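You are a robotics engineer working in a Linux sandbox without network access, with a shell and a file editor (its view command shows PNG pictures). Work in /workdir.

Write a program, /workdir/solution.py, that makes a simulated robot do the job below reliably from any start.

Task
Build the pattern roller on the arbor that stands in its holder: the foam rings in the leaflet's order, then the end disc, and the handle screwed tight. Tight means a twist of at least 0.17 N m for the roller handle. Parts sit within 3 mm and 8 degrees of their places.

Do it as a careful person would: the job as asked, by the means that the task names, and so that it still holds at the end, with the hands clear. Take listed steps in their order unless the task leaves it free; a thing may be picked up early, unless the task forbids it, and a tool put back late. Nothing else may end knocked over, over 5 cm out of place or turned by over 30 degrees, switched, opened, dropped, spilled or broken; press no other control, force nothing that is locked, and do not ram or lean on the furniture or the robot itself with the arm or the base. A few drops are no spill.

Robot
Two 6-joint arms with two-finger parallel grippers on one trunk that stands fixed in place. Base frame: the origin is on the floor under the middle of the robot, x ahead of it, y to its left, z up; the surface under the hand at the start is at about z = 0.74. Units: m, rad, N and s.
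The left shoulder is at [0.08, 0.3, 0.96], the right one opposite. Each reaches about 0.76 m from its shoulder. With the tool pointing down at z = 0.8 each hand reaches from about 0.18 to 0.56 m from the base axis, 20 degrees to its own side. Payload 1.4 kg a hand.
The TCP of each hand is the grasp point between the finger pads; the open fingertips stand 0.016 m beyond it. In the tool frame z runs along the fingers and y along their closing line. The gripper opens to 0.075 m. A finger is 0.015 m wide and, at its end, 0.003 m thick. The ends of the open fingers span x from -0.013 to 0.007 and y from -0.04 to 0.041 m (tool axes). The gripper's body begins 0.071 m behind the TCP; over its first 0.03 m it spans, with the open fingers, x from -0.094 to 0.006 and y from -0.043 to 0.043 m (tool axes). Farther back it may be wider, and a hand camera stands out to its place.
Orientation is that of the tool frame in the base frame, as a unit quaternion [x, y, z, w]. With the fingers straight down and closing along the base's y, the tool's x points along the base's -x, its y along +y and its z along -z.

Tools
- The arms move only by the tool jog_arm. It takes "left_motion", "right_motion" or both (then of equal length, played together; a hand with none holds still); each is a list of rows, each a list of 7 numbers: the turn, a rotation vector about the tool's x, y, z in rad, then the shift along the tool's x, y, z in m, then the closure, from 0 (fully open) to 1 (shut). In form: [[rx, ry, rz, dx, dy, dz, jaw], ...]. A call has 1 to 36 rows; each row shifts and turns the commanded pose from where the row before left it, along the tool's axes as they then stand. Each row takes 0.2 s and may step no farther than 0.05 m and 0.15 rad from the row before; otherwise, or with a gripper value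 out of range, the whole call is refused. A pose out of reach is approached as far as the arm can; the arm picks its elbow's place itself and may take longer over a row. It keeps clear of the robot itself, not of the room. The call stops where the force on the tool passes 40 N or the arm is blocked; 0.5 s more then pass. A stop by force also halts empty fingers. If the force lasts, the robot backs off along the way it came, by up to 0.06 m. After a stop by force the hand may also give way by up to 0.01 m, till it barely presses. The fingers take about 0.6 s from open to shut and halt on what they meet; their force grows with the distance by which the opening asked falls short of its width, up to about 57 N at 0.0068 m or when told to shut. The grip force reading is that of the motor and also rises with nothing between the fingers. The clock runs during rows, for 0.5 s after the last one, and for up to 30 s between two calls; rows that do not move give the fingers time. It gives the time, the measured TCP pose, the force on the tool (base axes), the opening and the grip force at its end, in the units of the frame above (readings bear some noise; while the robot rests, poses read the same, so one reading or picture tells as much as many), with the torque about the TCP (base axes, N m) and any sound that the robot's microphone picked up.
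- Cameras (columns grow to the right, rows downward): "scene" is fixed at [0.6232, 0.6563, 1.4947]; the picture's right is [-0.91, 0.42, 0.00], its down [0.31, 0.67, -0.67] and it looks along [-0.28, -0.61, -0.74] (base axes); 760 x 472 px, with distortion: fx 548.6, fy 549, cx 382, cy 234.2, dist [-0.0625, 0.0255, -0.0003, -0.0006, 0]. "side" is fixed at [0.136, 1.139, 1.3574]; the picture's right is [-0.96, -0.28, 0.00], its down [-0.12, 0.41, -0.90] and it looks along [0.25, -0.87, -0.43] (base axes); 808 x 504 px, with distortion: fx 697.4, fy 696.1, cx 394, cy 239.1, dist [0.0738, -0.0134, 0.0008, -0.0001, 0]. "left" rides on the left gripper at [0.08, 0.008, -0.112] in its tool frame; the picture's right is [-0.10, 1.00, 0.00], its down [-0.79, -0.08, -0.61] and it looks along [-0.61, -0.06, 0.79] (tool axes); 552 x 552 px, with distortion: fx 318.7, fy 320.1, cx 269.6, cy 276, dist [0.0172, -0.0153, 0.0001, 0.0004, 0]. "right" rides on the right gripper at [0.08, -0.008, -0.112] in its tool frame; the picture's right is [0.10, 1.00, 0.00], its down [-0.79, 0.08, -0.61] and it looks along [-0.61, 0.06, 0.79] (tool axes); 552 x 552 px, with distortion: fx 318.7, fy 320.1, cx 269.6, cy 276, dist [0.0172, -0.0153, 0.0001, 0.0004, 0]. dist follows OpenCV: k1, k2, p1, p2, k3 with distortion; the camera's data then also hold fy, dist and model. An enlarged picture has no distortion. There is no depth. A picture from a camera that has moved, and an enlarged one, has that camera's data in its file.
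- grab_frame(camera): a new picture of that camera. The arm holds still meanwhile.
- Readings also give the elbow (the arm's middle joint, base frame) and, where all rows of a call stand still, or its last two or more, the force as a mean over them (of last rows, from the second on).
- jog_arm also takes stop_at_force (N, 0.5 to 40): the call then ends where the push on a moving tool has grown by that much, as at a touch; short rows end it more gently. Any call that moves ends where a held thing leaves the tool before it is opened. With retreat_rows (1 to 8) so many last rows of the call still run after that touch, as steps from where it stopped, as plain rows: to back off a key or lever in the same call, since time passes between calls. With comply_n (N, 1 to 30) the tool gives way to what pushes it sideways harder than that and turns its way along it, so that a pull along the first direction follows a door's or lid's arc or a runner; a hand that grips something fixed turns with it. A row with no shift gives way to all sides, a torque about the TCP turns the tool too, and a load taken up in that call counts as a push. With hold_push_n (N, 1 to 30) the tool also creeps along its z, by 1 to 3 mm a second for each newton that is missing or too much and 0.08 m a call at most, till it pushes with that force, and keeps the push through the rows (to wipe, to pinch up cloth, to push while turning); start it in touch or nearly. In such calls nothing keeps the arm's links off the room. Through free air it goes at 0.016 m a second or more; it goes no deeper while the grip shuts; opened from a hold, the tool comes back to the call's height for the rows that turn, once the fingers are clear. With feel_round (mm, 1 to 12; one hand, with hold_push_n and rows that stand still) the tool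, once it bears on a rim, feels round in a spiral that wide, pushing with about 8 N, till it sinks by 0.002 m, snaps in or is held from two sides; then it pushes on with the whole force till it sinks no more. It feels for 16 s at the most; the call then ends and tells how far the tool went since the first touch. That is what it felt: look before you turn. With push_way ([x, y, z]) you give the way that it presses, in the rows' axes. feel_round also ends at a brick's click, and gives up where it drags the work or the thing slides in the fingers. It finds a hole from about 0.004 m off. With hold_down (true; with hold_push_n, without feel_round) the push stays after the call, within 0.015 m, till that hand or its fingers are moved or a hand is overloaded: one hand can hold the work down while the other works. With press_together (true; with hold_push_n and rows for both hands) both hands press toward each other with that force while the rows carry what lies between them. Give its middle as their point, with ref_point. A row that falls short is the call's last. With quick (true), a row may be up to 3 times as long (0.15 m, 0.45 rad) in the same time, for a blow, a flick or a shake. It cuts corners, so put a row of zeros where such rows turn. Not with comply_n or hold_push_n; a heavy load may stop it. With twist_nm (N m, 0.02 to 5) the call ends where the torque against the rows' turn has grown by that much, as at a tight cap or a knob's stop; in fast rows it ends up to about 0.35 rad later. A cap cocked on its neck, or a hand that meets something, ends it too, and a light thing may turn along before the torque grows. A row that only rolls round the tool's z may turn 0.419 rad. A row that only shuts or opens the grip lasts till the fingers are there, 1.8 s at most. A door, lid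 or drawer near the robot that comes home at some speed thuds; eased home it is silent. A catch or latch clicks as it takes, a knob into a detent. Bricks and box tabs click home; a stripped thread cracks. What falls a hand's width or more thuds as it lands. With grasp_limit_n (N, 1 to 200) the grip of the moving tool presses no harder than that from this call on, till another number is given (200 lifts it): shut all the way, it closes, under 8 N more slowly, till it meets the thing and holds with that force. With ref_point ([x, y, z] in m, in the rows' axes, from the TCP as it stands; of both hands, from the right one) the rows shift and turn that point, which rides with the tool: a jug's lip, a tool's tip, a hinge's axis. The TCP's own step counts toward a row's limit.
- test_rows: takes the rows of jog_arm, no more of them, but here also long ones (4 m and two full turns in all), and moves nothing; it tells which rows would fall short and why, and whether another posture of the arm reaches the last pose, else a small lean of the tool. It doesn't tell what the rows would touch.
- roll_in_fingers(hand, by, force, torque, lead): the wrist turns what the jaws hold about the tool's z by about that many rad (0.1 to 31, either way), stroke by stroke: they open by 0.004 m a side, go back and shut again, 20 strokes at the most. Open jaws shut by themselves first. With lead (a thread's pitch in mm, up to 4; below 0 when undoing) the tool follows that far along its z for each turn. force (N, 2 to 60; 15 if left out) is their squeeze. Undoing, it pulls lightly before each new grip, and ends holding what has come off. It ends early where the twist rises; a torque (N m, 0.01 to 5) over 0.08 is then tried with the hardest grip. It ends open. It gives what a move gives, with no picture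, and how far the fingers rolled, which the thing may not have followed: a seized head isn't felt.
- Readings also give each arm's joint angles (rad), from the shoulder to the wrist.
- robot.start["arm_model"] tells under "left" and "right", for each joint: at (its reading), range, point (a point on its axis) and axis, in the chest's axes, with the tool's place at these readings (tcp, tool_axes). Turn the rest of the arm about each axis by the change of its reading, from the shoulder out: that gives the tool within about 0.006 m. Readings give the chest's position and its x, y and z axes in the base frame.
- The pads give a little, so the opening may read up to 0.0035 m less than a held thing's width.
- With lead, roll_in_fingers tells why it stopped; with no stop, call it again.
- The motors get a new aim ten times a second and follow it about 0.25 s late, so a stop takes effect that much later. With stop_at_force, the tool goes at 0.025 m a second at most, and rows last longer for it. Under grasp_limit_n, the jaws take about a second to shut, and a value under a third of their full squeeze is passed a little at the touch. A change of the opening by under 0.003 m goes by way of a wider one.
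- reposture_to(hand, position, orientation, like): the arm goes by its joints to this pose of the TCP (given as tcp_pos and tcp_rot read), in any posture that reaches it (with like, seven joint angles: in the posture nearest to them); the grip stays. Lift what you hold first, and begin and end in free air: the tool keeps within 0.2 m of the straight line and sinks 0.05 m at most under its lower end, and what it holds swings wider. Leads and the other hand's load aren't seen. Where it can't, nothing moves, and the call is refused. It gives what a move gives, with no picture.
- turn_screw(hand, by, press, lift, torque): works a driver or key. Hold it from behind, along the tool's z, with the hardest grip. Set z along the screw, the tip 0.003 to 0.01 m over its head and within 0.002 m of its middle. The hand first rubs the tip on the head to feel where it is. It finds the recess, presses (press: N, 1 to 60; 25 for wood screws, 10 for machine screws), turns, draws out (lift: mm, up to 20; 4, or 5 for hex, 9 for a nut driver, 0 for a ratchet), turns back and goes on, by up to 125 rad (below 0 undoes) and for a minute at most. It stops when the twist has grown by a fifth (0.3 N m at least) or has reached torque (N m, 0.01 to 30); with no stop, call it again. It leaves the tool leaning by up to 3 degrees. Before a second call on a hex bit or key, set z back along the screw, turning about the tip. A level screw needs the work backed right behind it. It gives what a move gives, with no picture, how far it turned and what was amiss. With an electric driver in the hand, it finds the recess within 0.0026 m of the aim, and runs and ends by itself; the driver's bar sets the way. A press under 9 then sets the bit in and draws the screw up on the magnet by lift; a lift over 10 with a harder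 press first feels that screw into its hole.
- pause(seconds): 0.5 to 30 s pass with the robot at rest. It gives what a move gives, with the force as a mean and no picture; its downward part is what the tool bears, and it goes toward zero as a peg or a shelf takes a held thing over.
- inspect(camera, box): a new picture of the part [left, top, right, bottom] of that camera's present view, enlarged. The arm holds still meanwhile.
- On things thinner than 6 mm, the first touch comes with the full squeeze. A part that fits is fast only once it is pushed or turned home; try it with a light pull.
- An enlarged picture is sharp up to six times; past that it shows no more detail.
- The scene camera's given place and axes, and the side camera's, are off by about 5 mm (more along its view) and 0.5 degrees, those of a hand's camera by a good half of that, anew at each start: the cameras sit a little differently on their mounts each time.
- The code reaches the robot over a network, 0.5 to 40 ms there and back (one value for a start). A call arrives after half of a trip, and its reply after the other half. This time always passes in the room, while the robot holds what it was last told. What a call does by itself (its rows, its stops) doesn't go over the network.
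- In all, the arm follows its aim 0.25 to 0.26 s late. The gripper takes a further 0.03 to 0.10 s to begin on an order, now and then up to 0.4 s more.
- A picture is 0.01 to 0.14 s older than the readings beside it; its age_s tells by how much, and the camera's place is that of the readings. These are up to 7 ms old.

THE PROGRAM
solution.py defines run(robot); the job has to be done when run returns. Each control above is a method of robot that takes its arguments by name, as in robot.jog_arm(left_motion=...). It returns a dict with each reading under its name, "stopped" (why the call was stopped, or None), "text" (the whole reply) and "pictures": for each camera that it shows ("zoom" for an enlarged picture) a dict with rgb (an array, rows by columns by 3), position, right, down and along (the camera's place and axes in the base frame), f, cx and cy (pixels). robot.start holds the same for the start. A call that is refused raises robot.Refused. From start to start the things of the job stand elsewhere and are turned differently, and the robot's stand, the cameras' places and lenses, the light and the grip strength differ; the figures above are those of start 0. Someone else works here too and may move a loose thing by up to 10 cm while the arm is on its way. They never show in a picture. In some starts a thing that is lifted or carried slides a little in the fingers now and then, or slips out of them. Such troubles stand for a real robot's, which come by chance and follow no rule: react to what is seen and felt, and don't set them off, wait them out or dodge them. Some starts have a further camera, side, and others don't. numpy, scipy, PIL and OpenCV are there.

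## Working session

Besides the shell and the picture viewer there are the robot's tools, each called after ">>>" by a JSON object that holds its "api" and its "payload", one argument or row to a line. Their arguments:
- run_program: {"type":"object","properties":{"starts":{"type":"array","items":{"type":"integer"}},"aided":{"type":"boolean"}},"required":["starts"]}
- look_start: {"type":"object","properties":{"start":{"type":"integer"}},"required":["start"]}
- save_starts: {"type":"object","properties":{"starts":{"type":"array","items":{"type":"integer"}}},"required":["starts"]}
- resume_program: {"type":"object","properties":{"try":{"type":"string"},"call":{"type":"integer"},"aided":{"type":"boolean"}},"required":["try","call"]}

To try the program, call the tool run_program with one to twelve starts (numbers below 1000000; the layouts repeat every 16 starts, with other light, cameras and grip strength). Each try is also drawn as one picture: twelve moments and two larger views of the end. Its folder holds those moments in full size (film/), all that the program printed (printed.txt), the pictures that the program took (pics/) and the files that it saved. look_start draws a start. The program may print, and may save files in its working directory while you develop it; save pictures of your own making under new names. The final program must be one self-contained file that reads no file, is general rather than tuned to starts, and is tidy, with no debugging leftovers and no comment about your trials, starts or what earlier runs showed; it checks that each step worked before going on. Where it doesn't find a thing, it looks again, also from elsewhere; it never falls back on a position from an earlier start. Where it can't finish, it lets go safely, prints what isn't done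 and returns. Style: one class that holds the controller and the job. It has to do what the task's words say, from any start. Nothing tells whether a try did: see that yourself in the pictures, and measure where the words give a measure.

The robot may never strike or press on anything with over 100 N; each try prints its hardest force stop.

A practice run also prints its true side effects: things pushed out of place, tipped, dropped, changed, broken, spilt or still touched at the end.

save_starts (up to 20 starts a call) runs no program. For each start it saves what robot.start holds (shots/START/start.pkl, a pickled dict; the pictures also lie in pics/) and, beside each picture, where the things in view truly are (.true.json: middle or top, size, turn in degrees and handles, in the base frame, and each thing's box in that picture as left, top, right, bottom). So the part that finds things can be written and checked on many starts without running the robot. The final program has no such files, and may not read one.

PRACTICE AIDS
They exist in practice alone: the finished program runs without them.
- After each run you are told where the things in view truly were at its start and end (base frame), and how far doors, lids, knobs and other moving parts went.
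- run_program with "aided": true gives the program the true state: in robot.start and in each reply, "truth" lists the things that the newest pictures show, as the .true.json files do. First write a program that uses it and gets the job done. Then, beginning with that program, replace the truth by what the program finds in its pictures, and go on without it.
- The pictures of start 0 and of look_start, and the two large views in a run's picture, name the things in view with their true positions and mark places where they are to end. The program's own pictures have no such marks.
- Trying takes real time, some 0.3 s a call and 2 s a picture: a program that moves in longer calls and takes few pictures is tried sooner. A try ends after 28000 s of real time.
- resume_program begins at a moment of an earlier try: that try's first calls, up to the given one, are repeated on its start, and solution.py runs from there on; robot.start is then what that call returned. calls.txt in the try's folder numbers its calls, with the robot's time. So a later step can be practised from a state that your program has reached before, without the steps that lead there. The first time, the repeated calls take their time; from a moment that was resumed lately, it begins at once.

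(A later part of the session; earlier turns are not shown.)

```bash
cd /workdir && cat src/b_est.py src/c_see.py
```

```text
class RollerBuilder:
    """The controller and the job."""

    def __init__(self, robot):
        self.robot = robot
        self.random = np.random.default_rng(0)
        self.shapes = part_shapes()
        self.x, self.cov, self.slots = np.zeros(0), np.zeros((0, 0)), {}
        self.things, self.arms = {}, {}
        self.lenses = {name: self.lens(picture) for name, picture in robot.start["pictures"].items()}
        self.fixed_cameras = [name for name in ("scene", "side") if name in self.lenses]
        for name in self.fixed_cameras:
            self.add_state(name, [0.012] * 3 + [0.008] * 3)
        for hand in HANDS:
            self.add_arm(hand)
        for name in ("holder", "arbor", "leaflet", "disc", "handle"):
            self.add_thing(name, name, self.shapes[name])
        self.rings = [f"{kind} ring {RINGS[:i].count(kind) + 1}" for i, kind in enumerate(RINGS)]
        for name, kind in zip(self.rings, RINGS):
            self.add_thing(name, kind, self.shapes[kind])
        self.parts, self.order, self.stack = self.rings + ["disc", "handle"], [], []
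        self.bare, self.room = np.zeros(GRID.shape[:2], np.uint8), np.zeros(GRID.shape[:2])
        self.reply = robot.start

    # ----- what is known: the filter -----

    def add_state(self, name, spread):
        self.slots[name] = np.arange(len(self.x), len(self.x) + len(spread))
        self.x = np.r_[self.x, np.zeros(len(spread))]
        self.cov = np.diag(np.r_[np.diag(self.cov), np.square(spread)])

    def add_thing(self, name, kind, model, parent=None, pose=None):
        self.things[name] = Record(kind=kind, shape=model, parent=parent, pose=pose, moves=0, touched=False)
        self.add_state(name, np.zeros(6))

    def add_arm(self, hand):
        start = self.robot.start
        model = start["arm_model"][hand]
        chest = frame(start["chest position"], np.array(start["chest axes"], float).T)
        tool = chest @ frame(model["tcp"], Rotation.from_matrix(np.array(model["tool_axes"]).T).as_matrix())
        angles = np.array(model["at"])[JOINTS]
        self.arms[hand] = Record(
            zero=angles, limits=np.array(model["range"])[JOINTS], tool=tool,
            points=carry(chest, np.array(model["point"])[JOINTS]),
            axes=unit(np.array(model["axis"])[JOINTS] @ chest[:3, :3].T),
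            mount=inv(tool) @ self.lenses[hand].pose, q=angles, aim=angles, jaw=0.0,
            width=start[hand + "_gripper_width"], held=None, drag=DRAG.copy(), rest=None)
        self.add_state(hand + " offsets", [0.015, 0.03, 0.03, 0.05, 0.05, 0.05])
        self.add_state(hand + " sag", [0, 0.04, 0.04, 0.03, 0.03, 0])
        self.add_state(hand + " slack", SLACK)
        self.add_state(hand + " base", [0.01] * 3 + [0.012] * 3)
        self.add_state(hand + " eye", [0.007] * 3 + [0.004] * 3)
        self.add_thing(hand + " fingers", "fingers", finger_shape(0.075), hand, np.eye(4))
        self.arms[hand].body = self.body_of(self.arms[hand])

    def links(self, hand, q):
        """For joint angles (or many sets of them): how each link has moved since the start."""
        arm = self.arms[hand]
        q = np.asarray(q)
        rotations = turn(((q - arm.zero)[..., None] * arm.axes).reshape(-1, 3)).reshape(q.shape + (3, 3))
        steps = frame(arm.points - (rotations @ arm.points[..., None])[..., 0], rotations)
        for joint in range(1, 6):
            steps[..., joint, :, :] = steps[..., joint - 1, :, :] @ steps[..., joint, :, :]
        return steps

    def forward(self, hand, q):
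        """The tool's pose as the motors reckon it, and its change per joint angle."""
        arm, links = self.arms[hand], self.links(hand, q)
        tool = links[..., 5, :, :] @ arm.tool
        axes = (links[..., :3, :3] @ arm.axes[..., None])[..., 0]
        points = (links[..., :3, :3] @ arm.points[..., None])[..., 0] + links[..., :3, 3]
        return tool, np.swapaxes(np.concatenate([axes, np.cross(axes, tool[..., None, :3, 3] - points)], -1), -1, -2)

    def true_links(self, hand, q, x):
        """How each link has truly moved at the joint readings q."""
        offsets, sag, slack, base = (x[..., self.slots[f"{hand} {name}"]] for name in ("offsets", "sag", "slack", "base"))
        levers = self.forward(hand, q)[1][..., 5, :]
        foot = frame(self.arms[hand].points[0])
        return (nudge(foot, base) @ inv(foot))[..., None, :, :] @ self.links(hand, q + offsets + slack + sag * levers)

    def tool(self, hand, q=None, x=None):
        """The tool's true pose at the joint readings q."""
        arm = self.arms[hand]
        return self.true_links(hand, arm.q if q is None else q, self.x if x is None else x)[..., 5, :, :] @ arm.tool

    def pose(self, name, x=None):
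        x = self.x if x is None else x
        if name is None:
            return np.eye(4)
        if name in HANDS:
            return self.tool(name, x=x)
        thing = self.things[name]
        return self.pose(thing.parent, x) @ nudge(thing.pose, x[..., self.slots[name]])

    def relative(self, name, base, x=None):
        return inv(self.pose(base, x)) @ self.pose(name, x)

    def eye(self, camera, x=None):
        x = self.x if x is None else x
        if camera in HANDS:
            return self.tool(camera, x=x) @ nudge(self.arms[camera].mount, x[..., self.slots[camera + " eye"]])
        return nudge(self.lenses[camera].pose, x[..., self.slots[camera]])

    def linearise(self, function, x=None):
        """A pose that depends on the state, and its change per state variable."""
        x = self.x if x is None else x
        poses = function(x + 1e-6 * np.eye(len(x) + 1, len(x), -1))
        return poses[0], difference(poses[1:], poses[0]).T / 1e-6

    def doubt(self, name, base):
        slope = self.linearise(lambda x: self.relative(name, base, x))[1]
        return np.sqrt(np.abs(np.diag(slope @ self.cov @ slope.T)))

    def correct(self, function, seen, weight, pull=np.zeros(6)):
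        """Kalman update: the pose function(x) was seen as given, with this information matrix."""
        x = self.x
        for _ in range(3):
            pose, slope = self.linearise(function, x)
            gain = self.cov @ slope.T @ inv(np.eye(6) + weight @ slope @ self.cov @ slope.T)
            x = self.x + gain @ (weight @ (difference(seen, pose) + slope @ (x - self.x)) + pull)
        cov = self.cov - gain @ weight @ slope @ self.cov
        self.x, self.cov = x, (cov + cov.T) / 2

    def loosen(self, name, spread):
        slot = self.slots[name]
        self.cov[slot, slot] += np.square(spread)

    def assume(self, name, parent, pose, spread=np.zeros(6)):
        """Drops what was known of a thing and takes it to be at this pose (None: unknown)."""
        thing, slot = self.things[name], self.slots[name]
        thing.parent, thing.pose = parent, pose
        self.x[slot], self.cov[slot], self.cov[:, slot] = 0, 0, 0
        self.loosen(name, spread)

    def hand_over(self, name, parent):
        """From now on the thing moves with this parent."""
        pose, slope = self.linearise(lambda x: self.relative(name, parent, x))
        change = np.eye(len(self.x))
        change[self.slots[name]] = slope
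        cov = change @ self.cov @ change.T
        self.assume(name, parent, pose)
        self.cov = cov

    def known(self):
        return [name for name, thing in self.things.items() if thing.pose is not None]

    @staticmethod
    def body_of(arm):
        """Balls that cover the arm at its start: the link of each, its middle and its radius."""
        shoulder, elbow, wrist = arm.points[1:4]
        back = unit(np.cross(wrist - elbow, arm.axes[2]))
        rows = [[0, *arm.points[0] - depth * UP, 0.04] for depth in (0, 0.04)]
        rows += [[1, *point, 0.04] for point in np.linspace(shoulder, elbow, 8)]
        rows += [[2, *point, 0.035] for point in np.r_[[elbow], np.linspace(0.75 * elbow + 0.25 * wrist + 0.04 * back, wrist, 9)]]
        rows += [[2, *point + side * arm.axes[2] - 0.026 * back, 0.015]
                 for point in np.linspace(elbow, wrist, 14)[4:] for side in (-0.019, 0, 0.019)]
        rows += [[3, *point, 0.04] for point in (arm.points[4] - 0.015 * arm.tool[:3, 0], (wrist + arm.points[4]) / 2)]
        hand = [[-0.044, 0, z, 0.034] for z in (-0.185, -0.15, -0.115)]
        hand += [[x, y, -0.08, 0.017] for x in np.linspace(-0.08, -0.008, 4) for y in np.linspace(-0.05, 0.05, 5)]
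        hand += [[x, arm.mount[1, 3], -0.122, 0.009] for x in np.linspace(-0.005, 0.065, 6)]
        hand += [[0.088, arm.mount[1, 3], -0.122, 0.018]]
        hand = np.array(hand)
        return np.r_[rows, np.c_[np.full(len(hand), 5), carry(arm.tool, hand[:, :3]), hand[:, 3]]]

    def body(self, hand, q):
        """The middles of the arm's balls at the joint readings q."""
        body = self.arms[hand].body
        links = self.true_links(hand, q, self.x)[..., body[:, 0].astype(int), :, :]
        return (links[..., :3, :3] @ body[:, 1:4, None])[..., 0] + links[..., :3, 3]

    # ----- seeing -----

    @staticmethod
    def lens(picture):
        axes = np.array([picture["right"], picture["down"], picture["along"]], float).T
        return Record(pose=frame(picture["position"], Rotation.from_matrix(axes).as_matrix()), f=picture["f"],
                      centre=np.array([picture["cx"], picture["cy"]]) - 0.5,
                      size=np.array(picture["rgb"].shape[1::-1]))

    @staticmethod
    def project(lens, points):
        return lens.f * points[..., :2] / np.maximum(points[..., 2:], 0.005) + lens.centre

    def develop(self, camera, picture):
        """A view: the picture without distortion, with its camera's data."""
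        view = self.lens(picture)
        view.camera, view.rgb, view.cache = camera, np.ascontiguousarray(picture["rgb"]), {}
        if picture.get("dist") is not None:
            ideal = np.array([[view.f, 0, view.centre[0]], [0, view.f, view.centre[1]], [0, 0, 1]])
            real = ideal + np.diag([0, picture["fy"] - view.f, 0])
            maps = cv2.initUndistortRectifyMap(real, np.array(picture["dist"], float), None, ideal,
                                               view.size.tolist(), cv2.CV_32FC1)
            view.rgb = cv2.remap(view.rgb, *maps, cv2.INTER_CUBIC, borderMode=cv2.BORDER_REPLICATE)
        return view

    def look(self, camera, points=None, margin=0.03):
        """A new view, enlarged round the points if any are given."""
        lens = self.lenses[camera]
        if points is not None:
            local = carry(inv(self.eye(camera)), np.atleast_2d(points))
            pixels, reach = self.project(lens, local), margin * lens.f / np.maximum(local[:, 2:], 0.05)
            low, high = (pixels - reach).min(0), (pixels + reach).max(0)
            size = lens.size * max(1 / 6, *((high - low) / lens.size))
            if size[0] < 0.9 * lens.size[0]:
                low = np.clip((low + high - size) / 2, 0, lens.size - size)
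                reply = self.robot.inspect(camera=camera, box=[int(round(v)) for v in np.r_[low, low + size]])
                return self.develop(camera, reply["pictures"]["zoom"])
        return self.develop(camera, self.robot.grab_frame(camera=camera)["pictures"][camera])

    @staticmethod
    def colour(view, kind):
        """How much each pixel looks like this kind of thing, from 0 to 1."""
        if "hsv" not in view.cache:
            smooth = cv2.GaussianBlur(view.rgb.astype(np.float32), (0, 0), 1.2)
            small = cv2.resize(view.rgb, None, fx=0.125, fy=0.125, interpolation=cv2.INTER_AREA)
            around = cv2.resize(cv2.medianBlur(small, 25).astype(np.float32), view.size.tolist())
            view.cache["hsv"] = cv2.cvtColor(smooth / 255, cv2.COLOR_RGB2HSV)
            view.cache["contrast"] = np.log((smooth + 4) / (around + 4))
        if kind not in view.cache:
            hue, saturation, value = cv2.split(view.cache["hsv"])
            red, green, blue = cv2.split(view.cache["contrast"])
            if kind in HUES:
                middle, width, least = HUES[kind]
                tests = [(width - abs(wrap(hue - middle, 360))) / 5, (saturation - least) / 0.08, (value - 0.05) / 0.04]
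            elif kind == "holder":
                tests = [(-green - 0.35) / 0.3, (red - green - 0.03) / 0.08, (28 - abs(wrap(hue - 12, 360))) / 5]
            else:
                tests = [(red - blue - 0.06) / 0.1, (red - green - 0.01) / 0.04, (15 - abs(hue - 29)) / 4, (green + 1.3) / 0.3]
            view.cache[kind] = np.clip(np.min(tests, 0), 0, 1)
        return view.cache[kind]

    @staticmethod
    def slopes(view, level):
        """The colour gradients of the view, shrunk 2 ** level times, and the least that counts as an edge."""
        if level not in view.cache:
            image = np.sqrt(view.rgb.astype(np.float32) + 10)
            for _ in range(level):
                image = cv2.pyrDown(image)
            image = cv2.GaussianBlur(image, (0, 0), 0.3 if level else 0.7)
            across, down = cv2.Scharr(image, -1, 1, 0) / 32, cv2.Scharr(image, -1, 0, 1) / 32
            grain = np.median(np.sqrt((across[::3, ::3] ** 2 + down[::3, ::3] ** 2).sum(2)))
            view.cache[level] = across, down, float(np.clip(2 * grain, 0.04, 0.14))
        return view.cache[level]

    @staticmethod
    def edge_strength(across, down, normal_x, normal_y):
        along_normal = norm(across * normal_x + down * normal_y, axis=-1)
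        return np.maximum(along_normal - 1.5 * norm(down * normal_x - across * normal_y, axis=-1), 0), along_normal

    def edge_maps(self, view, level):
        """For twelve directions, how near each pixel is to an edge of that direction."""
        if ("edges", level) not in view.cache:
            across, down, least = self.slopes(view, level)
            maps = []
            for angle in np.arange(12, dtype=np.float32) * np.float32(np.pi / 12):
                strength = self.edge_strength(across, down, np.cos(angle), np.sin(angle))[0]
                maps.append(cv2.GaussianBlur(strength / (strength + 2 * least), (0, 0), 0.7))
            view.cache["edges", level] = np.pad(maps, ((0, 0), (1, 1), (1, 1)))
        return view.cache["edges", level]

    def screens(self, camera, name):
        """All else that may hide a thing from the camera, in the camera's frame."""
        back = inv(self.eye(camera))
        solids = [(back @ self.pose(other), self.things[other].shape, -0.0005) for other in self.known() if other != name]
        solids.append((back, self.shapes["platform"], 0))
        balls = np.vstack([np.c_[carry(back, self.body(hand, arm.q)), arm.body[:, 4]] for hand, arm in self.arms.items()])
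        return solids, balls[norm(balls[:, :3], axis=1) > balls[:, 3] + 0.01]

    @staticmethod
    def hidden(points, solids, balls):
        """Which points, given in the camera's frame, lie behind one of the solids or balls."""
        def crossed(middles, radii):
            along = np.clip(unit(points) @ middles.T, 0, norm(points, axis=1, keepdims=True))
< truncated lines 274-288 >
...    """Samples of a model's visible edges: pixels, normals, and pixel motion per change of the pose."""
        sight = -pose[:3, 3] @ pose[:3, :3] - model.edges[:, :3]
        face_a, face_b = model.edges[:, 6:9], model.edges[:, 9:]
        front_a, front_b = (face_a * sight).sum(1) > 0, (face_b * sight).sum(1) > 0
        rows = model.edges[(front_a ^ front_b) | (front_a & ((face_a * face_b).sum(1) < 0.8))]
        points = carry(pose, rows[:, :3])
        pixels = self.project(view, points)
        chosen = np.flatnonzero(((pixels > 3) & (pixels < view.size - 4)).all(1))
        chosen = chosen[~self.hidden(points[chosen], screens[0] + [(pose, model, 0.0001)], screens[1])]
        share = len(chosen) / max(len(rows), 1)
        chosen = chosen[np.linspace(0, len(chosen) - 1, min(count, len(chosen))).astype(int)]
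        points, pixels = points[chosen], pixels[chosen]
        by_shift = view.f / points[:, 2, None, None] * (np.eye(2, 3) - points[:, :2, None] / points[:, 2, None, None] * UP)
        motion = np.concatenate([np.cross((points - pose[:3, 3])[:, None], by_shift), by_shift], 2)
        along = unit((by_shift @ (rows[chosen, 3:6] @ pose[:3, :3].T)[..., None])[..., 0])
        return Record(pixels=pixels, normals=along[:, ::-1] * [1, -1], motion=motion, share=share)

    def core_pixels(self, view, model, pose, screens):
        points = carry(pose, model.core)
        pixels = self.project(view, points)
        return pixels[((pixels > 0) & (pixels < view.size - 1)).all(1) & ~self.hidden(points, *screens)]

    def edges_near(self, view, line, level, reach):
        """The offsets along each sample's normal at which edges lie, and how clear they are."""
        across, down, least = self.slopes(view, level)
        steps = np.arange(-reach - 1, reach + 2)
        grid = (line.pixels[:, None] / 2 ** level + steps[:, None] * line.normals[:, None]).astype(np.float32)
        strength, size = self.edge_strength(*(cv2.remap(image, grid, None, cv2.INTER_CUBIC) for image in (across, down)),
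                                            line.normals[:, None, :1], line.normals[:, None, 1:])
        before, here, after, strength = size[:, :-2], size[:, 1:-1], size[:, 2:], strength[:, 1:-1]
        offsets = steps[1:-1] + np.clip(0.5 * (after - before) / np.maximum(2 * here - before - after, 1e-9), -0.5, 0.5)
        clear = ((here > before) & (here >= after)) * strength ** 2 / (strength ** 2 + least ** 2)
        return offsets, clear * np.sqrt(here / (here.max(1, keepdims=True) + 1e-9))

    def guesses(self, view, thing, pose, spread, screens, level):
        """The few poses within the spread at which the outline matches the picture best."""
        scale, maps = 2 ** level, self.edge_maps(view, level)
        line = self.outline(view, thing.shape, pose, screens, 100)
        drift = line.motion.mean(0)
        roam = drift @ spread @ drift.T + 0.25 * scale ** 2 * np.eye(2)
        by_pixel = spread @ drift.T @ inv(roam)
        values, vectors = np.linalg.eigh(spread - by_pixel @ drift @ spread)
        root = vectors * np.sqrt(np.maximum(values, 0))
        warp = np.einsum("ni,nij->nj", line.normals, line.motion) @ root / np.sqrt(len(line.pixels)) / scale
        _, sizes, ways = np.linalg.svd(warp, full_matrices=False)
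        counts = np.minimum((2.4 * sizes[:3]).astype(int), (5, 2, 1))
        reach = np.minimum(3.5 * np.sqrt(np.diag(roam)) / scale, 60).astype(int)
        steps = np.mgrid[-reach[0]:reach[0] + 1, -reach[1]:reach[1] + 1].reshape(2, -1).T
        odd = ((steps @ inv(roam)) * steps).sum(1) * scale ** 2
        found = []
        for mix in itertools.product(*(np.arange(-n, n + 1) * 2.5 / (n + 0.5) for n in counts)):
            trial = nudge(pose, root @ ways[:3].T @ mix)
            line = self.outline(view, thing.shape, trial, screens, 100)
            if len(line.pixels) < 12:
                continue
            bins = np.round(np.arctan2(line.normals[:, 1], line.normals[:, 0]) * 12 / np.pi).astype(int) % 12
            at = np.clip(np.round(line.pixels / scale).astype(int) + 1 + steps[:, None], 0, np.array(maps.shape[:0:-1]) - 1)
            score = maps[bins, at[..., 1], at[..., 0]].mean(1) - 0.003 * (odd + np.dot(mix, mix))
            core = self.core_pixels(view, thing.shape, trial, screens)
            if len(core):
                at = np.clip(core.astype(int) + scale * steps[:, None], 0, view.size - 1)
                score += (0.2 if thing.kind in HUES else 0.05) * self.colour(view, thing.kind)[at[..., 1], at[..., 0]].mean(1)
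            for _ in range(2):
                best = score.argmax()
                found.append((score[best], nudge(trial, by_pixel @ steps[best] * scale)))
                score[norm(steps - steps[best], axis=1) < 2.5] = -1
        found.sort(key=lambda item: -item[0])
        return [trial for score, trial in found[:4] if score > found[0][0] - 0.08]

    def refine(self, view, thing, pose, expected, spread, screens, top):
        """Pulls the outline onto the picture's edges, from coarse to fine."""
        trust = inv(spread)
        for level in [top, *range(top, -1, -1), 0]:
            line = self.outline(view, thing.shape, pose, screens, 260)
            if len(line.pixels) < 12:
                return None
            offsets, clear = self.edges_near(view, line, level, 3)
            slope = np.einsum("ni,nij->nj", line.normals, line.motion) / 2 ** level
            density = min(1.0, 0.0005 * view.f / pose[2, 3] / 2 ** level) * 2.0
            away, change, rows = difference(pose, expected), np.zeros(6), np.arange(len(slope))
            for width in (2.0, 1.4, 1.0, 0.8, 0.8):
                match = clear * np.exp(-0.5 * ((offsets - (slope @ change)[:, None]) / width) ** 2)
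                best = match.argmax(1)
                weighted = slope.T * match[rows, best] * density
                weight, pull = weighted @ slope, weighted @ offsets[rows, best]
                change = solve(weight + trust, pull - trust @ away)
            pose = nudge(pose, change)
        core = self.core_pixels(view, thing.shape, pose, screens).astype(int)
        return Record(pose=pose, weight=weight, pull=pull - weight @ change, match=match.max(1).mean(),
                      odd=(away + change) @ trust @ (away + change), share=line.share,
                      colour=self.colour(view, thing.kind)[core[:, 1], core[:, 0]].mean() if len(core) else 1.0)

    def fit(self, view, name):
        """The best match of a thing near where it is expected, or None if too little of it is in view."""
        thing = self.things[name]
        pose, slope = self.linearise(lambda x: inv(self.eye(view.camera, x)) @ self.pose(name, x))
        spread = 1.5 * slope @ self.cov @ slope.T + np.diag([0.002] * 3 + [0.0004] * 3) ** 2
        screens = self.screens(view.camera, name)
        if pose[2, 3] < 0.02 or len(self.outline(view, thing.shape, pose, screens, 100).pixels) < 25:
            return None
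        distance = norm(carry(pose, thing.shape.balls[:, :3]), axis=1).min()
        level = int(np.clip(round(np.log2(0.0008 * view.f / distance)), 0, 3))
        fits = [self.refine(view, thing, guess, pose, spread, screens, level)
                for guess in [pose] + self.guesses(view, thing, pose, spread, screens, level)]
        fits.append(self.refine(view, thing, pose, pose, spread, screens, level // 2))
        return max(filter(None, fits), key=lambda fit: fit.match - 0.004 * fit.odd, default=None)

    def convincing(self, name, fit):
        colour = fit.colour if name in self.rings else 1
        return fit.match > 0.4 + 0.5 * max(0.7 - colour, 0) and fit.odd < 40 and colour > 0.1

    def accept(self, view, name, fit):
        floor = np.diag([0.001] * 3 + [0.0001] * 3) ** 2
        soften = inv(np.eye(6) + fit.weight @ floor)
        self.correct(lambda x: inv(self.eye(view.camera, x)) @ self.pose(name, x), fit.pose,
                     soften @ fit.weight, soften @ fit.pull)

    def observe(self, view, name, slips=()):
        """Updates the filter from a view. True: seen; False: not where it should be; None: out of sight.

        slips: spreads by which the thing may have moved unnoticed; one counts if it explains the view clearly better.
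        """
        fit, cov = self.fit(view, name), self.cov
        for slip in slips:
            if not fit or fit.match < 0.85 or fit.odd > 20:
                self.cov = self.cov.copy()
                self.loosen(name, slip)
                other = self.fit(view, name)
                if other and other.match > max(0.5, fit.match + 0.08 - 0.004 * fit.odd if fit else 0):
                    fit, cov = other, self.cov
        self.cov = cov
        if fit and self.convincing(name, fit):
            self.accept(view, name, fit)
            return True
        return False if fit and fit.share > 0.6 else None

    def from_above(self, view, image, height):
        """An image of the view laid on a level plane, cell by cell of the table's grid."""
        points = carry(inv(self.eye(view.camera)), (GRID + height * UP).reshape(-1, 3))
        pixels = self.project(view, points).reshape(GRID.shape[:2] + (2,))
        return cv2.remap(image, np.clip(pixels, -9, 9999).astype(np.float32), None, cv2.INTER_LINEAR)

    def blobs(self, view, kind, count):
        """The places on the table that show most of this kind's colour."""
        height, size = {"holder": (0.015, 0.025), "handle": (0.03, 0.01), "disc": (0.007, 0.012)}.get(kind, (0.012, 0.014))
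        plan = self.from_above(view, self.colour(view, kind), height)
        score = cv2.GaussianBlur(plan, (0, 0), size / CELL) - cv2.GaussianBlur(plan, (0, 0), 2.2 * size / CELL)
        peaks = (score == cv2.dilate(score, np.ones((9, 9)))) & (score > 0.1)
        return GRID[peaks][np.argsort(-score[peaks])][:count]

    def leaflet_places(self, view, facing):
        """The poses near a frame at which all seven of the leaflet's ring panels show ink on paper: score, pose, colours."""
        image = np.log(cv2.GaussianBlur(view.rgb.astype(np.float32), (0, 0), 0.6) + 8)
        places = carry(facing, np.mgrid[-0.2:0.2:0.004, 0.1:0.36:0.004, -0.006:0.007:0.006].reshape(3, -1).T)
        axes, back = facing[:3, :3] @ turn([LEAFLET_LEAN, 0, 0]), inv(self.eye(view.camera))
        scores, colours = 0, np.zeros((len(places), 0, 3), np.float32)
        for panel in PANELS:
            pixels = self.project(view, carry(back, places[:, None] + (panel + np.r_[PANEL_INK, PANEL_PAPER]) @ axes.T))
            columns, rows = np.moveaxis(np.clip(pixels.round(), 0, view.size - 1).astype(int), -1, 0)
            ink, paper = np.split(image[rows, columns], [len(PANEL_INK)], 1)
            ink = ink - paper.mean(1, keepdims=True)
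            tints = ink - ink.mean(2, keepdims=True)
            score = (tints * unit(tints.mean(1, keepdims=True))).sum(2).min(1) - np.ptp(paper, axis=1).max(1) / 2
            good = (score > 0.06) & (ink.mean((1, 2)) < -0.1)
            places, scores = places[good], (scores + score)[good]
            colours = np.concatenate([colours[good], np.exp(ink[good].mean(1, keepdims=True))], 1)
        return zip(scores, frame(places, axes), colours)

    def read_leaflet(self, view):
        """Finds the leaflet behind the holder and reads the order of the rings from the colours of its panels."""
        holder = self.pose("holder")[:3, 3]
        facings = upright(holder, np.arctan2(holder[1], holder[0]) + np.radians(np.arange(-135, -45, 1.5)))
        found = [item for facing in facings for item in self.leaflet_places(view, facing) if item[0] > 1.5]
        if not found:
            return False
        _, pose, colours = max(found, key=lambda item: item[0])
        kinds = [min(HUES, key=lambda kind: abs(wrap(hue - HUES[kind][0], 360)))
                 for hue in cv2.cvtColor(colours[None], cv2.COLOR_RGB2HSV)[0, :, 0]]
        if sorted(kinds) != RINGS:
            return False
        self.order = kinds + ["disc", "handle"]
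        self.assume("leaflet", None, pose)
        return True

    def match(self, view, name, poses, spread, least=0.0):
        """Tries a lost thing at each of the poses and keeps the one that the view shows best, if any."""
        found = []
        for pose in poses:
            self.assume(name, None, pose, spread)
            fit = self.fit(view, name)
            if (fit and fit.share > 0.5 and fit.match > max(0.5 if name in self.rings else 0.55, least / fit.share)
                    and fit.colour > (0.2 if fit.match > 0.85 else 0.5)):
                place = (self.eye(view.camera) @ fit.pose)[:3, 3]
                if all(norm(self.pose(other)[:3, 3] - place) > 0.008 for other in self.known() if other != name):
                    found.append((fit.match, pose, fit))
        if not found:
            self.assume(name, None, None)
            return False
        _, pose, fit = max(found, key=lambda item: item[0])
        self.assume(name, None, pose, np.multiply(spread, [1, 1, 5, 10, 10, 1]))
        fit.pull = np.zeros(6)
        self.accept(view, name, fit)
        return True

    def search(self, view, name):
        """Looks for a thing anywhere on the table; one that may have fallen, also askew and on its side."""
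        kind = self.things[name].kind
        self.assume(name, None, None)
        taken = [self.pose(other)[:3, 3] for other in self.known() if self.things[other].parent is None]
        reach = 0.01 if kind == "holder" else 0.005
        yaws = {"holder": np.arange(6) / 6, "disc": [0], "handle": [0, 1 / 6]}.get(kind, np.arange(3) / 6)
        places = [place for place in self.blobs(view, kind, 40) if all(norm(place - other) > 0.025 for other in taken)
                  and (kind == "holder" or norm(place - self.pose("holder")[:3, 3]) < 0.5)]
        back = inv(self.eye(view.camera))
        if places and self.order:
            drawn = self.hidden(carry(back, np.array(places)), [(back @ self.pose("leaflet"), self.shapes["leaflet"], 0)], np.zeros((0, 4)))
            places = list(itertools.compress(places, ~drawn))
        if self.match(view, name, [upright(place, yaw * np.pi) for place in places[:8] for yaw in yaws],
                      [0.001, 0.001, 0.001 if kind == "disc" else 0.15, reach, reach, 0.0003]):
            return True
        if not (self.things[name].touched or (name == "handle" and self.stack)):
            return False
        radius, height = POSTS.get(kind, POSTS["ring"])[0]
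        side = frame([-height / 2, 0, radius - 0.0015], turn([0, np.pi / 2, 0]))
        poses = [upright(0.005 * UP, yaw * np.pi) for yaw in yaws] + list(upright(0 * UP, np.radians(range(90, 270, 20))) @ side)
        places = [place for place in places if self.room_at(place) > 0.01]
        spread = [0.05, 0.05, 0.15, 0.012, 0.012, 0.002] if name == "handle" else [0.2, 0.2, 0.2, 0.008, 0.008, 0.003]
        return self.match(view, name, [shifted(pose, place) for place in places[:4] for pose in poses], spread, 0.53)
```

```bash
cd /workdir && cat src/d_move.py src/e_survey.py
```

```text
    # ----- moving -----

    def read(self, reply):
        """Takes in the readings of a reply. The joint angles are sharpened by the tool's place."""
        self.reply = reply
        for hand, arm in self.arms.items():
            q = np.array(reply[hand + "_joint angles"])[JOINTS]
            tool, slope = self.forward(hand, q)
            told = frame(reply[hand + "_tcp_pos"], Rotation.from_quat(reply[hand + "_tcp_rot"]).as_matrix())
            weighted = slope.T * [0.1, 0.1, 0.1, 8, 8, 8]
            q = q + solve(weighted @ slope + np.eye(6), weighted @ difference(told, tool))
            moved = np.maximum(abs(q - arm.q) - 0.001, 0)
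            kept, slot = np.exp(-moved / SLACK_TRAVEL - norm(moved)), self.slots[hand + " slack"]
            self.x[slot] *= kept
            self.cov[slot] *= kept[:, None]
            self.cov[:, slot] *= kept
            self.loosen(hand + " slack", SLACK * np.sqrt(1 - kept ** 2))
            arm.q, arm.width = q, reply[hand + "_gripper_width"]
            self.things[hand + " fingers"].shape = finger_shape(round(arm.width, 3))

    def rows(self, hand, aims):
        """The rows that take the commanded pose through the poses of these joint angles."""
        arm = self.arms[hand]
        poses = self.forward(hand, np.vstack([arm.aim, aims]))[0]
        return {hand + "_motion": np.c_[difference(inv(poses[:-1]) @ poses[1:], np.eye(4)), np.full(len(aims), arm.jaw)].tolist()}

    def send(self, hand, aims, jaw=None, **options):
        arm = self.arms[hand]
        arm.jaw = arm.jaw if jaw is None else jaw
        aims = self.subdivide(hand, [arm.aim, *aims], 0.047, 0.14)
        for first in range(0, len(aims), 36):
            self.read(self.robot.jog_arm(**self.rows(hand, aims[first:first + 36]), **options))
            arm.aim = aims[first:first + 36][-1]
            reason = self.reply["stopped"] or ("out of reach" if "out of reach" in self.reply["text"] else None)
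            if reason:
                arm.aim = arm.q
                self.anchor(hand)
                raise RuntimeError(f"the {hand} arm fell short: {reason}")

    def anchor(self, hand):
        """Rows are relative, so one that falls short shifts all later ones. This sets the commanded pose anew."""
        aim = self.arms[hand].aim
        pose = self.forward(hand, aim)[0]
        with contextlib.suppress(self.robot.Refused):
            self.read(self.robot.reposture_to(hand=hand, position=pose[:3, 3].tolist(), like=np.insert(aim, 2, 0).tolist(),
                                              orientation=Rotation.from_matrix(pose[:3, :3]).as_quat().tolist()))

    def burden(self, hand, q):
        """The factor on each joint's friction: the shoulder's grows with the reach."""
        return np.where(np.arange(6) == 1, 0.25 + 1.75 * abs(self.forward(hand, q)[1][5, 1]), 1)

    def lead(self, hand, path):
        """Aims for a path: each joint is led by as much as its friction holds it back. The last aim slackens."""
        arm = self.arms[hand]
        way, last, aims = np.zeros(6), arm.q, []
        for q in path:
            moving, drag = abs(q - last) > 0.001, arm.drag * self.burden(hand, q)
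            way, last = np.where(moving, np.sign(q - last), way), np.where(moving, q, last)
            aims.append(last + drag.mean(0) + way * (drag[0] - drag[1]) / 2)
        return np.clip(aims + [last + drag.mean(0)], *arm.limits.T)

    def subdivide(self, hand, corners, shift, angle):
        """The path through these joint angles in steps no longer than given, without its first point."""
        path = []
        for start, end in zip(corners[:-1], corners[1:]):
            poses = self.forward(hand, np.linspace(start, end, 9))[0]
            steps = difference(poses[1:], poses[:-1])
            count = 8 * max(norm(steps[:, 3:], axis=1).max() / shift, norm(steps[:, :3], axis=1).max() / angle)
            path += list(np.linspace(start, end, int(max(count, abs(end - start).max() / angle / 1.5)) + 2)[1:])

    def travel(self, hand, corners, jaw=None, step=0.035, free=True):
        """Moves along joint angles, eases to rest and slackens. In free air it notes how far each joint trails."""
        arm = self.arms[hand]
        path = self.subdivide(hand, [arm.q, *corners], step, 0.11)
        before = np.vstack([arm.q, path])[-2]
        ease = [0.45, 0.72, 0.88, 0.96, 1, 1, 1] if abs(path[-1] - before).max() > 0.03 else [0.6, 1, 1, 1]
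        path = np.vstack([path[:-1], before + np.outer(ease, path[-1] - before)])
        aims = self.lead(hand, path)
        self.send(hand, aims, jaw)
        driven = free & (np.sign(DRAG) * (path[-1] - before) > 0.0015)
        stuck = abs(arm.q - before) < 0.001
        trail = DRAG * np.clip((aims[-2] - arm.q) / self.burden(hand, arm.q) / DRAG, 0.1, 2.5)
        arm.drag += driven * np.where(stuck, 0.6, 0.3) * np.clip(trail - arm.drag, -0.008, 0.008)

    def misfit(self, hand, pose, play):
        """How far the held part, or else the tool, is from where the tool's pose would put it, in units of the play.

        play: the turn, the level shift and the rise that may remain. Also gives the change per joint angle.
        """
        arm = self.arms[hand]
        part, tool = self.pose(arm.held or hand), self.tool(hand)
        slope = self.forward(hand, arm.q)[1]
        slope[3:] += np.cross(slope[:3].T, part[:3, 3] - tool[:3, 3]).T
        scale = np.repeat(play, (3, 2, 1))
        return difference(pose @ inv(tool) @ part, part) / scale, slope / scale[:, None]

    def inch(self, hand, pose, play):
        """One small move toward a pose. Each joint that moves stops a little off, so few are moved."""
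        error, slope = self.misfit(hand, pose, play)
        choices = np.array(list(itertools.product((0, 1), repeat=6)))[1:]
        slopes = slope * choices[:, None]
        back = np.swapaxes(slopes, 1, 2)
        steps = solve(back @ slopes + 50 * np.eye(6), back @ error[:, None])[..., 0]
        left = 3 * norm(error - steps @ slope.T, axis=1) ** 2 + choices @ (SCATTER * norm(slope, axis=0)) ** 2
        self.travel(hand, [self.arms[hand].q + steps[left.argmin()]], step=0.006)

    def straight(self, hand, pose, step=0.02, free=True):
        """Moves the tool to a pose on a straight line."""
        start = self.tool(hand)
        change = difference(pose, start)
        shares = np.linspace(0, 1, int(max(norm(change[3:]) / 0.015, norm(change[:3]) / 0.1)) + 2)[1:]
        q, reached = self.joints_for(hand, nudge(start, np.outer(shares, change)), self.arms[hand].q)
        if not reached[-1]:
            raise RuntimeError(f"a pose is out of the {hand} arm's reach")
        self.travel(hand, q, step=step, free=free)

    def settle(self, hand, pose, play):
        """Brings the tool to a nearby pose and works off what friction leaves over."""
        def distance():
            return norm(difference(pose, self.tool(hand)) * [0.1, 0.1, 0.1, 1, 1, 1])

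        if distance() > 0.008:
            self.straight(hand, pose, 0.008)
        for count in range(8):
            if norm(self.misfit(hand, pose, play)[0]) < 1:
                break
            if count > 1 and distance() > 0.011:
                raise RuntimeError(f"something is in the {hand} hand's way")
            self.inch(hand, pose, play)

    def rise(self, hand, height):
        """Lifts the tool, as far as the arm can."""
        poses = lifted(self.tool(hand), np.linspace(0, height, int(height / 0.02) + 2)[1:, None])
        self.travel(hand, self.joints_for(hand, poses, self.arms[hand].q)[0], step=0.025)

    def dipped(self, hand, q, depth):
        """The joint angles after sinking by the shoulder alone, which is straight down at the arbor's top."""
        return q - np.eye(6)[1] * depth / self.forward(hand, q)[1][5, 1]

    def grip(self, hand, width, rows=3, **options):
        self.send(hand, np.tile(self.arms[hand].aim, (rows, 1)), closure(width), **options)

    # ----- planning -----

    def joints_for(self, hand, poses, seed=None):
        """The joint readings that put the tool truly at the poses, and whether they do."""
        arm = self.arms[hand]
        low, high = np.maximum(arm.limits[:, 0] + 0.04, STRETCH), arm.limits[:, 1] - 0.04
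        q = np.broadcast_to([0, 0.6, 1.4, 0.7, 1.57, 0] if seed is None else seed, poses.shape[:-2] + (6,)).copy()
        if seed is None:
            wrist = poses[..., :3, 3] - 0.18 * poses[..., :3, 2] - arm.points[0]
            q[..., 0] = np.arctan2(wrist[..., 1], wrist[..., 0]) * arm.axes[0, 2]
        scale = np.array([0.2, 0.2, 0.2, 1, 1, 1])
        for _ in range(22):
            error = difference(poses, self.tool(hand, q)) * scale
            if abs(error).max() < 2e-5:
                break
            slope = self.forward(hand, q)[1] * scale[:, None]
            back = np.swapaxes(slope, -1, -2)
            step = solve(back @ slope + 2e-5 * np.eye(6), back @ error[..., None])[..., 0]
            q = np.clip(q + step / np.maximum(1, abs(step).max(-1, keepdims=True) / 0.4), low, high)
        return q, abs(error).max(-1) < 2e-4

    def strain(self, hand, q):
        """Grows as a joint nears its end or the arm its full stretch."""
        low, high = self.arms[hand].limits.T
        room = np.minimum(q - np.maximum(low, STRETCH), high - q)
        return (np.maximum(1 - room / [0.2, 0.2, 0.45, 0.2, 0.3, 0.2], 0) ** 2).sum(-1)

    def posts(self, skip):
        """The known things as upright cylinders: x, y, radius and the height of the top."""
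        posts = [MAST]
        for name in self.known():
            thing, pose = self.things[name], self.pose(name)
            if name not in (*skip, "leaflet") and thing.parent not in HANDS:
                for radius, top in POSTS.get(thing.kind, POSTS["ring"]):
                    lean = radius * norm(pose[:2, 2])
                    posts += [[*point[:2], radius, point[2] + lean]
                              for point in carry(pose, np.outer([1] if lean < 0.002 else [0, 0.5, 1], top * UP))]
        return np.array(posts)

    def room_at(self, points):
        cells = np.clip(((points - GRID[0, 0])[..., :2] / CELL).astype(int), 0, np.array(self.room.shape) - 1)
        return self.room[cells[..., 0], cells[..., 1]]

    def clearance(self, hand, q, width=None, skip=()):
        """For sets of joint readings: the least gap to what is known, and to table not seen bare."""
        arm, other = self.arms[hand], HANDS[hand == "left"]
        fingers = FINGER_BALLS + [0, (arm.width if width is None else width) / 2, 0, 0]
        carried = np.r_[fingers, fingers * [1, -1, 1, 1]]
        if arm.held:
            radius, top = POSTS.get(self.things[arm.held].kind, POSTS["ring"])[0]
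            rim = carry(self.relative(arm.held, hand), lathe(12, (radius - 0.004, 0.004), (radius - 0.004, top - 0.004)))
            carried = np.r_[carried, np.c_[rim, np.full(len(rim), 0.004)]]
        tool, upper = self.tool(hand, q), np.count_nonzero(arm.body[:, 0] < 2)
        balls = np.concatenate([self.body(hand, q), carry(tool, carried[:, :3])], -2)
        radii = np.r_[arm.body[:, 4], carried[:, 3]]
        x, y, z = np.moveaxis(balls, -1, 0)
        reckoned = carry(self.forward(hand, q)[0] @ inv(tool), balls)
        gap = distance_to(PLATFORM, [balls, reckoned]).min(0)
        if self.order:
            gap = np.minimum(gap, distance_to(LEAFLET, carry(inv(self.pose("leaflet")), balls)) + 0.005)
        in_hand = np.r_[arm.body[:, 0] == 5, np.ones(len(carried), bool)]
        for i in range(upper):
            gap = np.minimum(gap, norm(balls - balls[..., i, None, :], axis=-1) - radii[i] - 0.01 + ~in_hand)
        gap = np.minimum(gap, z - TABLE + 0.1 * ("table" in skip) * (np.arange(len(radii)) >= len(arm.body)))
        for post_x, post_y, radius, top in self.posts(skip):
            beside, above = np.hypot(x - post_x, y - post_y) - radius, z - top
            gap = np.minimum(gap, np.hypot(np.maximum(beside, 0), np.maximum(above, 0)) + np.minimum(np.maximum(beside, above), 0))
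        if other not in skip:
            for middle, radius in zip(self.body(other, self.arms[other].q)[::3], self.arms[other].body[::3, 4]):
                gap = np.minimum(gap, norm(balls - middle, axis=-1) - radius - 0.03)
            gap = np.minimum(gap, norm(balls - self.tool(other)[:3, 3], axis=-1) - 0.06)
        unknown = np.hypot(self.room_at(balls), np.maximum(z - TABLE - CLUTTER_HEIGHT, 0))
        return (gap - radii)[..., upper:].min(-1), (unknown - radii)[..., upper:].min(-1)

    def route(self, hand, goal, width=None):
        """Joint angles to pass on a clear way to the goal."""
        arm = self.arms[hand]
        ends = np.array([arm.q, goal])
        at_ends = np.array(self.clearance(hand, ends, width))

        def shortfall(corners):
            path = self.subdivide(hand, [arm.q, *corners], 0.012, 0.08)
            from_ends = norm(path[:, None] - ends, axis=-1)
            wanted = np.minimum((at_ends[:, None] - 0.003 + 0.04 * from_ends).min(-1), [[0.035], [0.02]])
            return np.maximum(wanted - self.clearance(hand, path, width), 0).max(1) @ [1, 0.15]

        def raised(q, by):
            return np.clip(q + by * np.array([0, -0.6, 0.3, 0.1, 0, 0]), arm.limits[:, 0] + 0.05, arm.limits[:, 1] - 0.05)

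        ways = [[goal]] + [[raised(q, by) for q, by in zip(ends, lifts) if by] + [goal]
                           for lifts in sorted(itertools.product((0, 0.3, 0.7, 1.2, 1.8), repeat=2), key=sum)[1:]]
        ways += [[raised(q + self.random.normal(size=6) * [0.3, 0.1, 0.05, 0.3, 0.3, 0.3], self.random.uniform(0.5, 1.6))
                  for q in ends] + [goal] for _ in range(40)]
        misses = []
        for way in ways:
            misses.append(shortfall(way))
            if misses[-1] == 0:
                break
        if min(misses) > 0.012:
            raise RuntimeError(f"the {hand} arm has no clear way")
        return ways[int(np.argmin(misses))]

    def go(self, hand, goal, width=None):
        self.travel(hand, self.route(hand, goal, width), None if width is None else closure(width))
        if (abs(self.arms[hand].q - goal) > ASTRAY).any():
            self.anchor(hand)

    def bearing(self, hand, point):
        """The direction from the arm's foot to a point."""
        away = point - self.arms[hand].points[0]
        return np.arctan2(away[..., 1], away[..., 0])

    def park(self, hand):
        """Folds the arm high and to its own side, where it hides least from the scene camera."""
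        arm = self.arms[hand]
        if arm.rest is None:
            outward = np.sign(arm.points[0, 1]) * arm.axes[0, 2]
            choices = [np.array([outward * swing, lean, 1.75 - lean, 1.0, 1.57, 0])
                       for swing in (0.7, 0.3, 1.1, 1.5) for lean in (-0.2, -0.4)]
            middle = self.pose("holder")[:3, 3] if "holder" in self.known() else np.array([0.45, 0, TABLE])
            area = GRID[::8, ::8].reshape(-1, 3)
            back = inv(self.eye("scene"))
            area = carry(back, area[(norm(area - middle, axis=1) < 0.33) & (area[:, 0] > 0.2)])
            arm.rest = min(choices, key=lambda q: self.hidden(
                area, [], np.c_[carry(back, self.body(hand, q)), arm.body[:, 4] + 0.03]).sum())
        if abs(arm.rest - arm.q).max() > 0.1:
            self.go(hand, arm.rest)

    def vantage(self, hand, target, distance, swing=0.0, slant=0.95):
        """Takes the hand's camera to where it sees the target, from about this far, this side and this high."""
        arm = self.arms[hand]
        wishes = np.array(list(itertools.product((0.8, 1, 1.25, 1.6), (-0.6, -0.3, 0, 0.3, 0.6), (-0.4, -0.2, 0, 0.2, 0.4))))
        heading, slants = self.bearing(hand, target) + swing + wishes[:, 1], slant + wishes[:, 2]
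        sight = np.c_[np.cos(heading) * np.cos(slants), np.sin(heading) * np.cos(slants), -np.sin(slants)]
        rotations = attitude(heading, 1.28 - slants)
        q, reached = self.joints_for(hand, frame(target - distance * wishes[:, :1] * sight - rotations @ arm.mount[:3, 3], rotations))
        usable = reached & (np.minimum(*self.clearance(hand, q)) > 0.04)
        if "holder" not in self.known():
            usable &= self.tool(hand, q)[:, 2, 3] > TABLE + STUD_TOP + 0.07
        cost = ((wishes - [1, 0, 0]) ** 2).sum(1) + 0.3 * self.strain(hand, q)
        if usable.any():
            self.go(hand, q[np.where(usable, cost, np.inf).argmin()])
        return usable.any()

    # ----- finding the parts -----

    def loose(self):
        return [name for name in self.parts if self.things[name].parent is None]

    def missing(self):
        return [name for name in ["holder"] + self.parts if self.things[name].pose is None]

    def chart(self, view):
        """Notes where the view shows bare table, and how far each cell is from any that may be cluttered."""
        plan = self.from_above(view, cv2.GaussianBlur(view.rgb.astype(np.float32), (0, 0), 1.5) + 4, 0)
        red, green, blue = cv2.split(np.log(np.maximum(plan, 1)))
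        tones = np.dstack([red - blue, red - green, green])
        near = (norm(GRID - self.pose("holder")[:3, 3], axis=-1) < 0.2) & (green > 1.5)
        if near.sum() > 2000:
            steep = np.hypot(*np.gradient(green)) > 0.07
            bare = (abs(tones - np.median(tones[near], 0)) < [0.1, 0.05, 0.75]).all(-1) & ~steep
            self.bare |= cv2.morphologyEx(bare.astype(np.uint8), cv2.MORPH_OPEN, np.ones((3, 3)))
        for x, y, radius, _ in self.posts(()):
            self.bare |= np.hypot(GRID[..., 0] - x, GRID[..., 1] - y) < radius + 0.02
        self.room = CELL * cv2.distanceTransform(cv2.morphologyEx(self.bare, cv2.MORPH_CLOSE, np.ones((7, 7))), cv2.DIST_L2, 5)

    def scan(self, view):
        """Checks the known things in a view and looks in it for those that are lost."""
        if "holder" in self.missing():
            if not self.search(view, "holder"):
                return
            self.assume("arbor", "holder", np.eye(4), ARBOR_PLAY)
        if view.camera in HANDS and not self.arms[view.camera].held:
            self.observe(view, view.camera + " fingers")
        seen = {name: self.observe(view, name) for name in ["holder"] + self.loose() if name in self.known()}
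        if any(seen.values()):
            for name in self.loose():
                if seen.get(name) is False and not self.observe(view, name):
                    self.assume(name, None, None)
            for name in self.missing():
                self.search(view, name)
            self.chart(view)

    def overview(self, camera="scene"):
        """Scans the parts with a fixed camera."""
        if "holder" in self.missing():
            for side in (0.1, -0.3, 0.4, -0.55):
                if "holder" in self.missing():
                    self.scan(self.look(camera, [0.5, side, TABLE], 0.2))
        elif self.missing():
            for corner in carry(self.pose("holder"), lathe(4, (0.15, 0))):
                if self.missing():
                    self.scan(self.look(camera, [corner, self.pose("holder")[:3, 3] * 0.5 + corner * 0.5], 0.15))
        else:
            self.scan(self.look(camera, [self.pose(name)[:3, 3] for name in ["holder"] + self.loose()], 0.06))

    def hunt(self, wanted):
        """Looks from one place after another until the wanted things are found."""
        def done():
            return not set(wanted) & set(self.missing())

        for camera in self.fixed_cameras:
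            if not done():
                for hand in HANDS:
                    self.park(hand)
                self.overview(camera)
        for spot in np.r_[[[0, 0, 0]], lathe(6, (0.18, 0)), lathe(8, (0.33, 0))]:
            if done():
                break
            spot = spot + (self.pose("holder")[:3, 3] if "holder" in self.known() else [0.5, 0, TABLE])
            hand = HANDS[int(spot[1] < 0)]
            self.park(HANDS[hand == "left"])
            if self.vantage(hand, spot, 0.3):
                self.scan(self.look(hand))
        return done()

    def study_leaflet(self):
        """Reads the leaflet with a fixed camera or else with a hand's, and tells whether that worked."""
        if any(self.read_leaflet(self.look(camera)) for camera in self.fixed_cameras):
            return True
        holder = self.pose("holder")[:3, 3]
        for aside, hand in itertools.product((0, -0.5, 0.5), HANDS):
            self.park(HANDS[hand == "left"])
            target = holder + 0.3 * turn(aside * UP) @ unit(holder * [1, 1, 0]) + 0.18 * UP
            if self.vantage(hand, target, 0.45, slant=0.5) and self.read_leaflet(self.look(hand)):
                return True
        return False

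    def survey(self):
        """Finds all parts, learns the errors of both arms from their cameras' views, and reads the leaflet."""
        for camera in self.fixed_cameras + list(HANDS):
            fresh = self.reply is self.robot.start
            self.scan(self.develop(camera, self.reply["pictures"][camera]) if fresh else self.look(camera))
        if not self.hunt(["holder"]):
            raise RuntimeError("the arbor in its holder was not found")
        for hand in HANDS:
            self.park(HANDS[hand == "left"])
            for distance, swing, slant in ((0.42, 0.0, 0.9), (0.33, -0.6, 0.8), (0.33, 0.6, 0.65)):
                if self.vantage(hand, self.pose("holder")[:3, 3] + 0.06 * UP, distance, swing, slant):
                    view = self.look(hand)
                    self.scan(view)
                    self.observe(view, "arbor")
        for hand in HANDS:
            self.park(hand)
        if not self.study_leaflet():
            raise RuntimeError("the leaflet could not be read")
        for name in self.parts:
            if name in self.known() and self.relative(name, "leaflet")[2, 3] < 0:
                self.assume(name, None, None)
        self.hunt(self.parts)
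```

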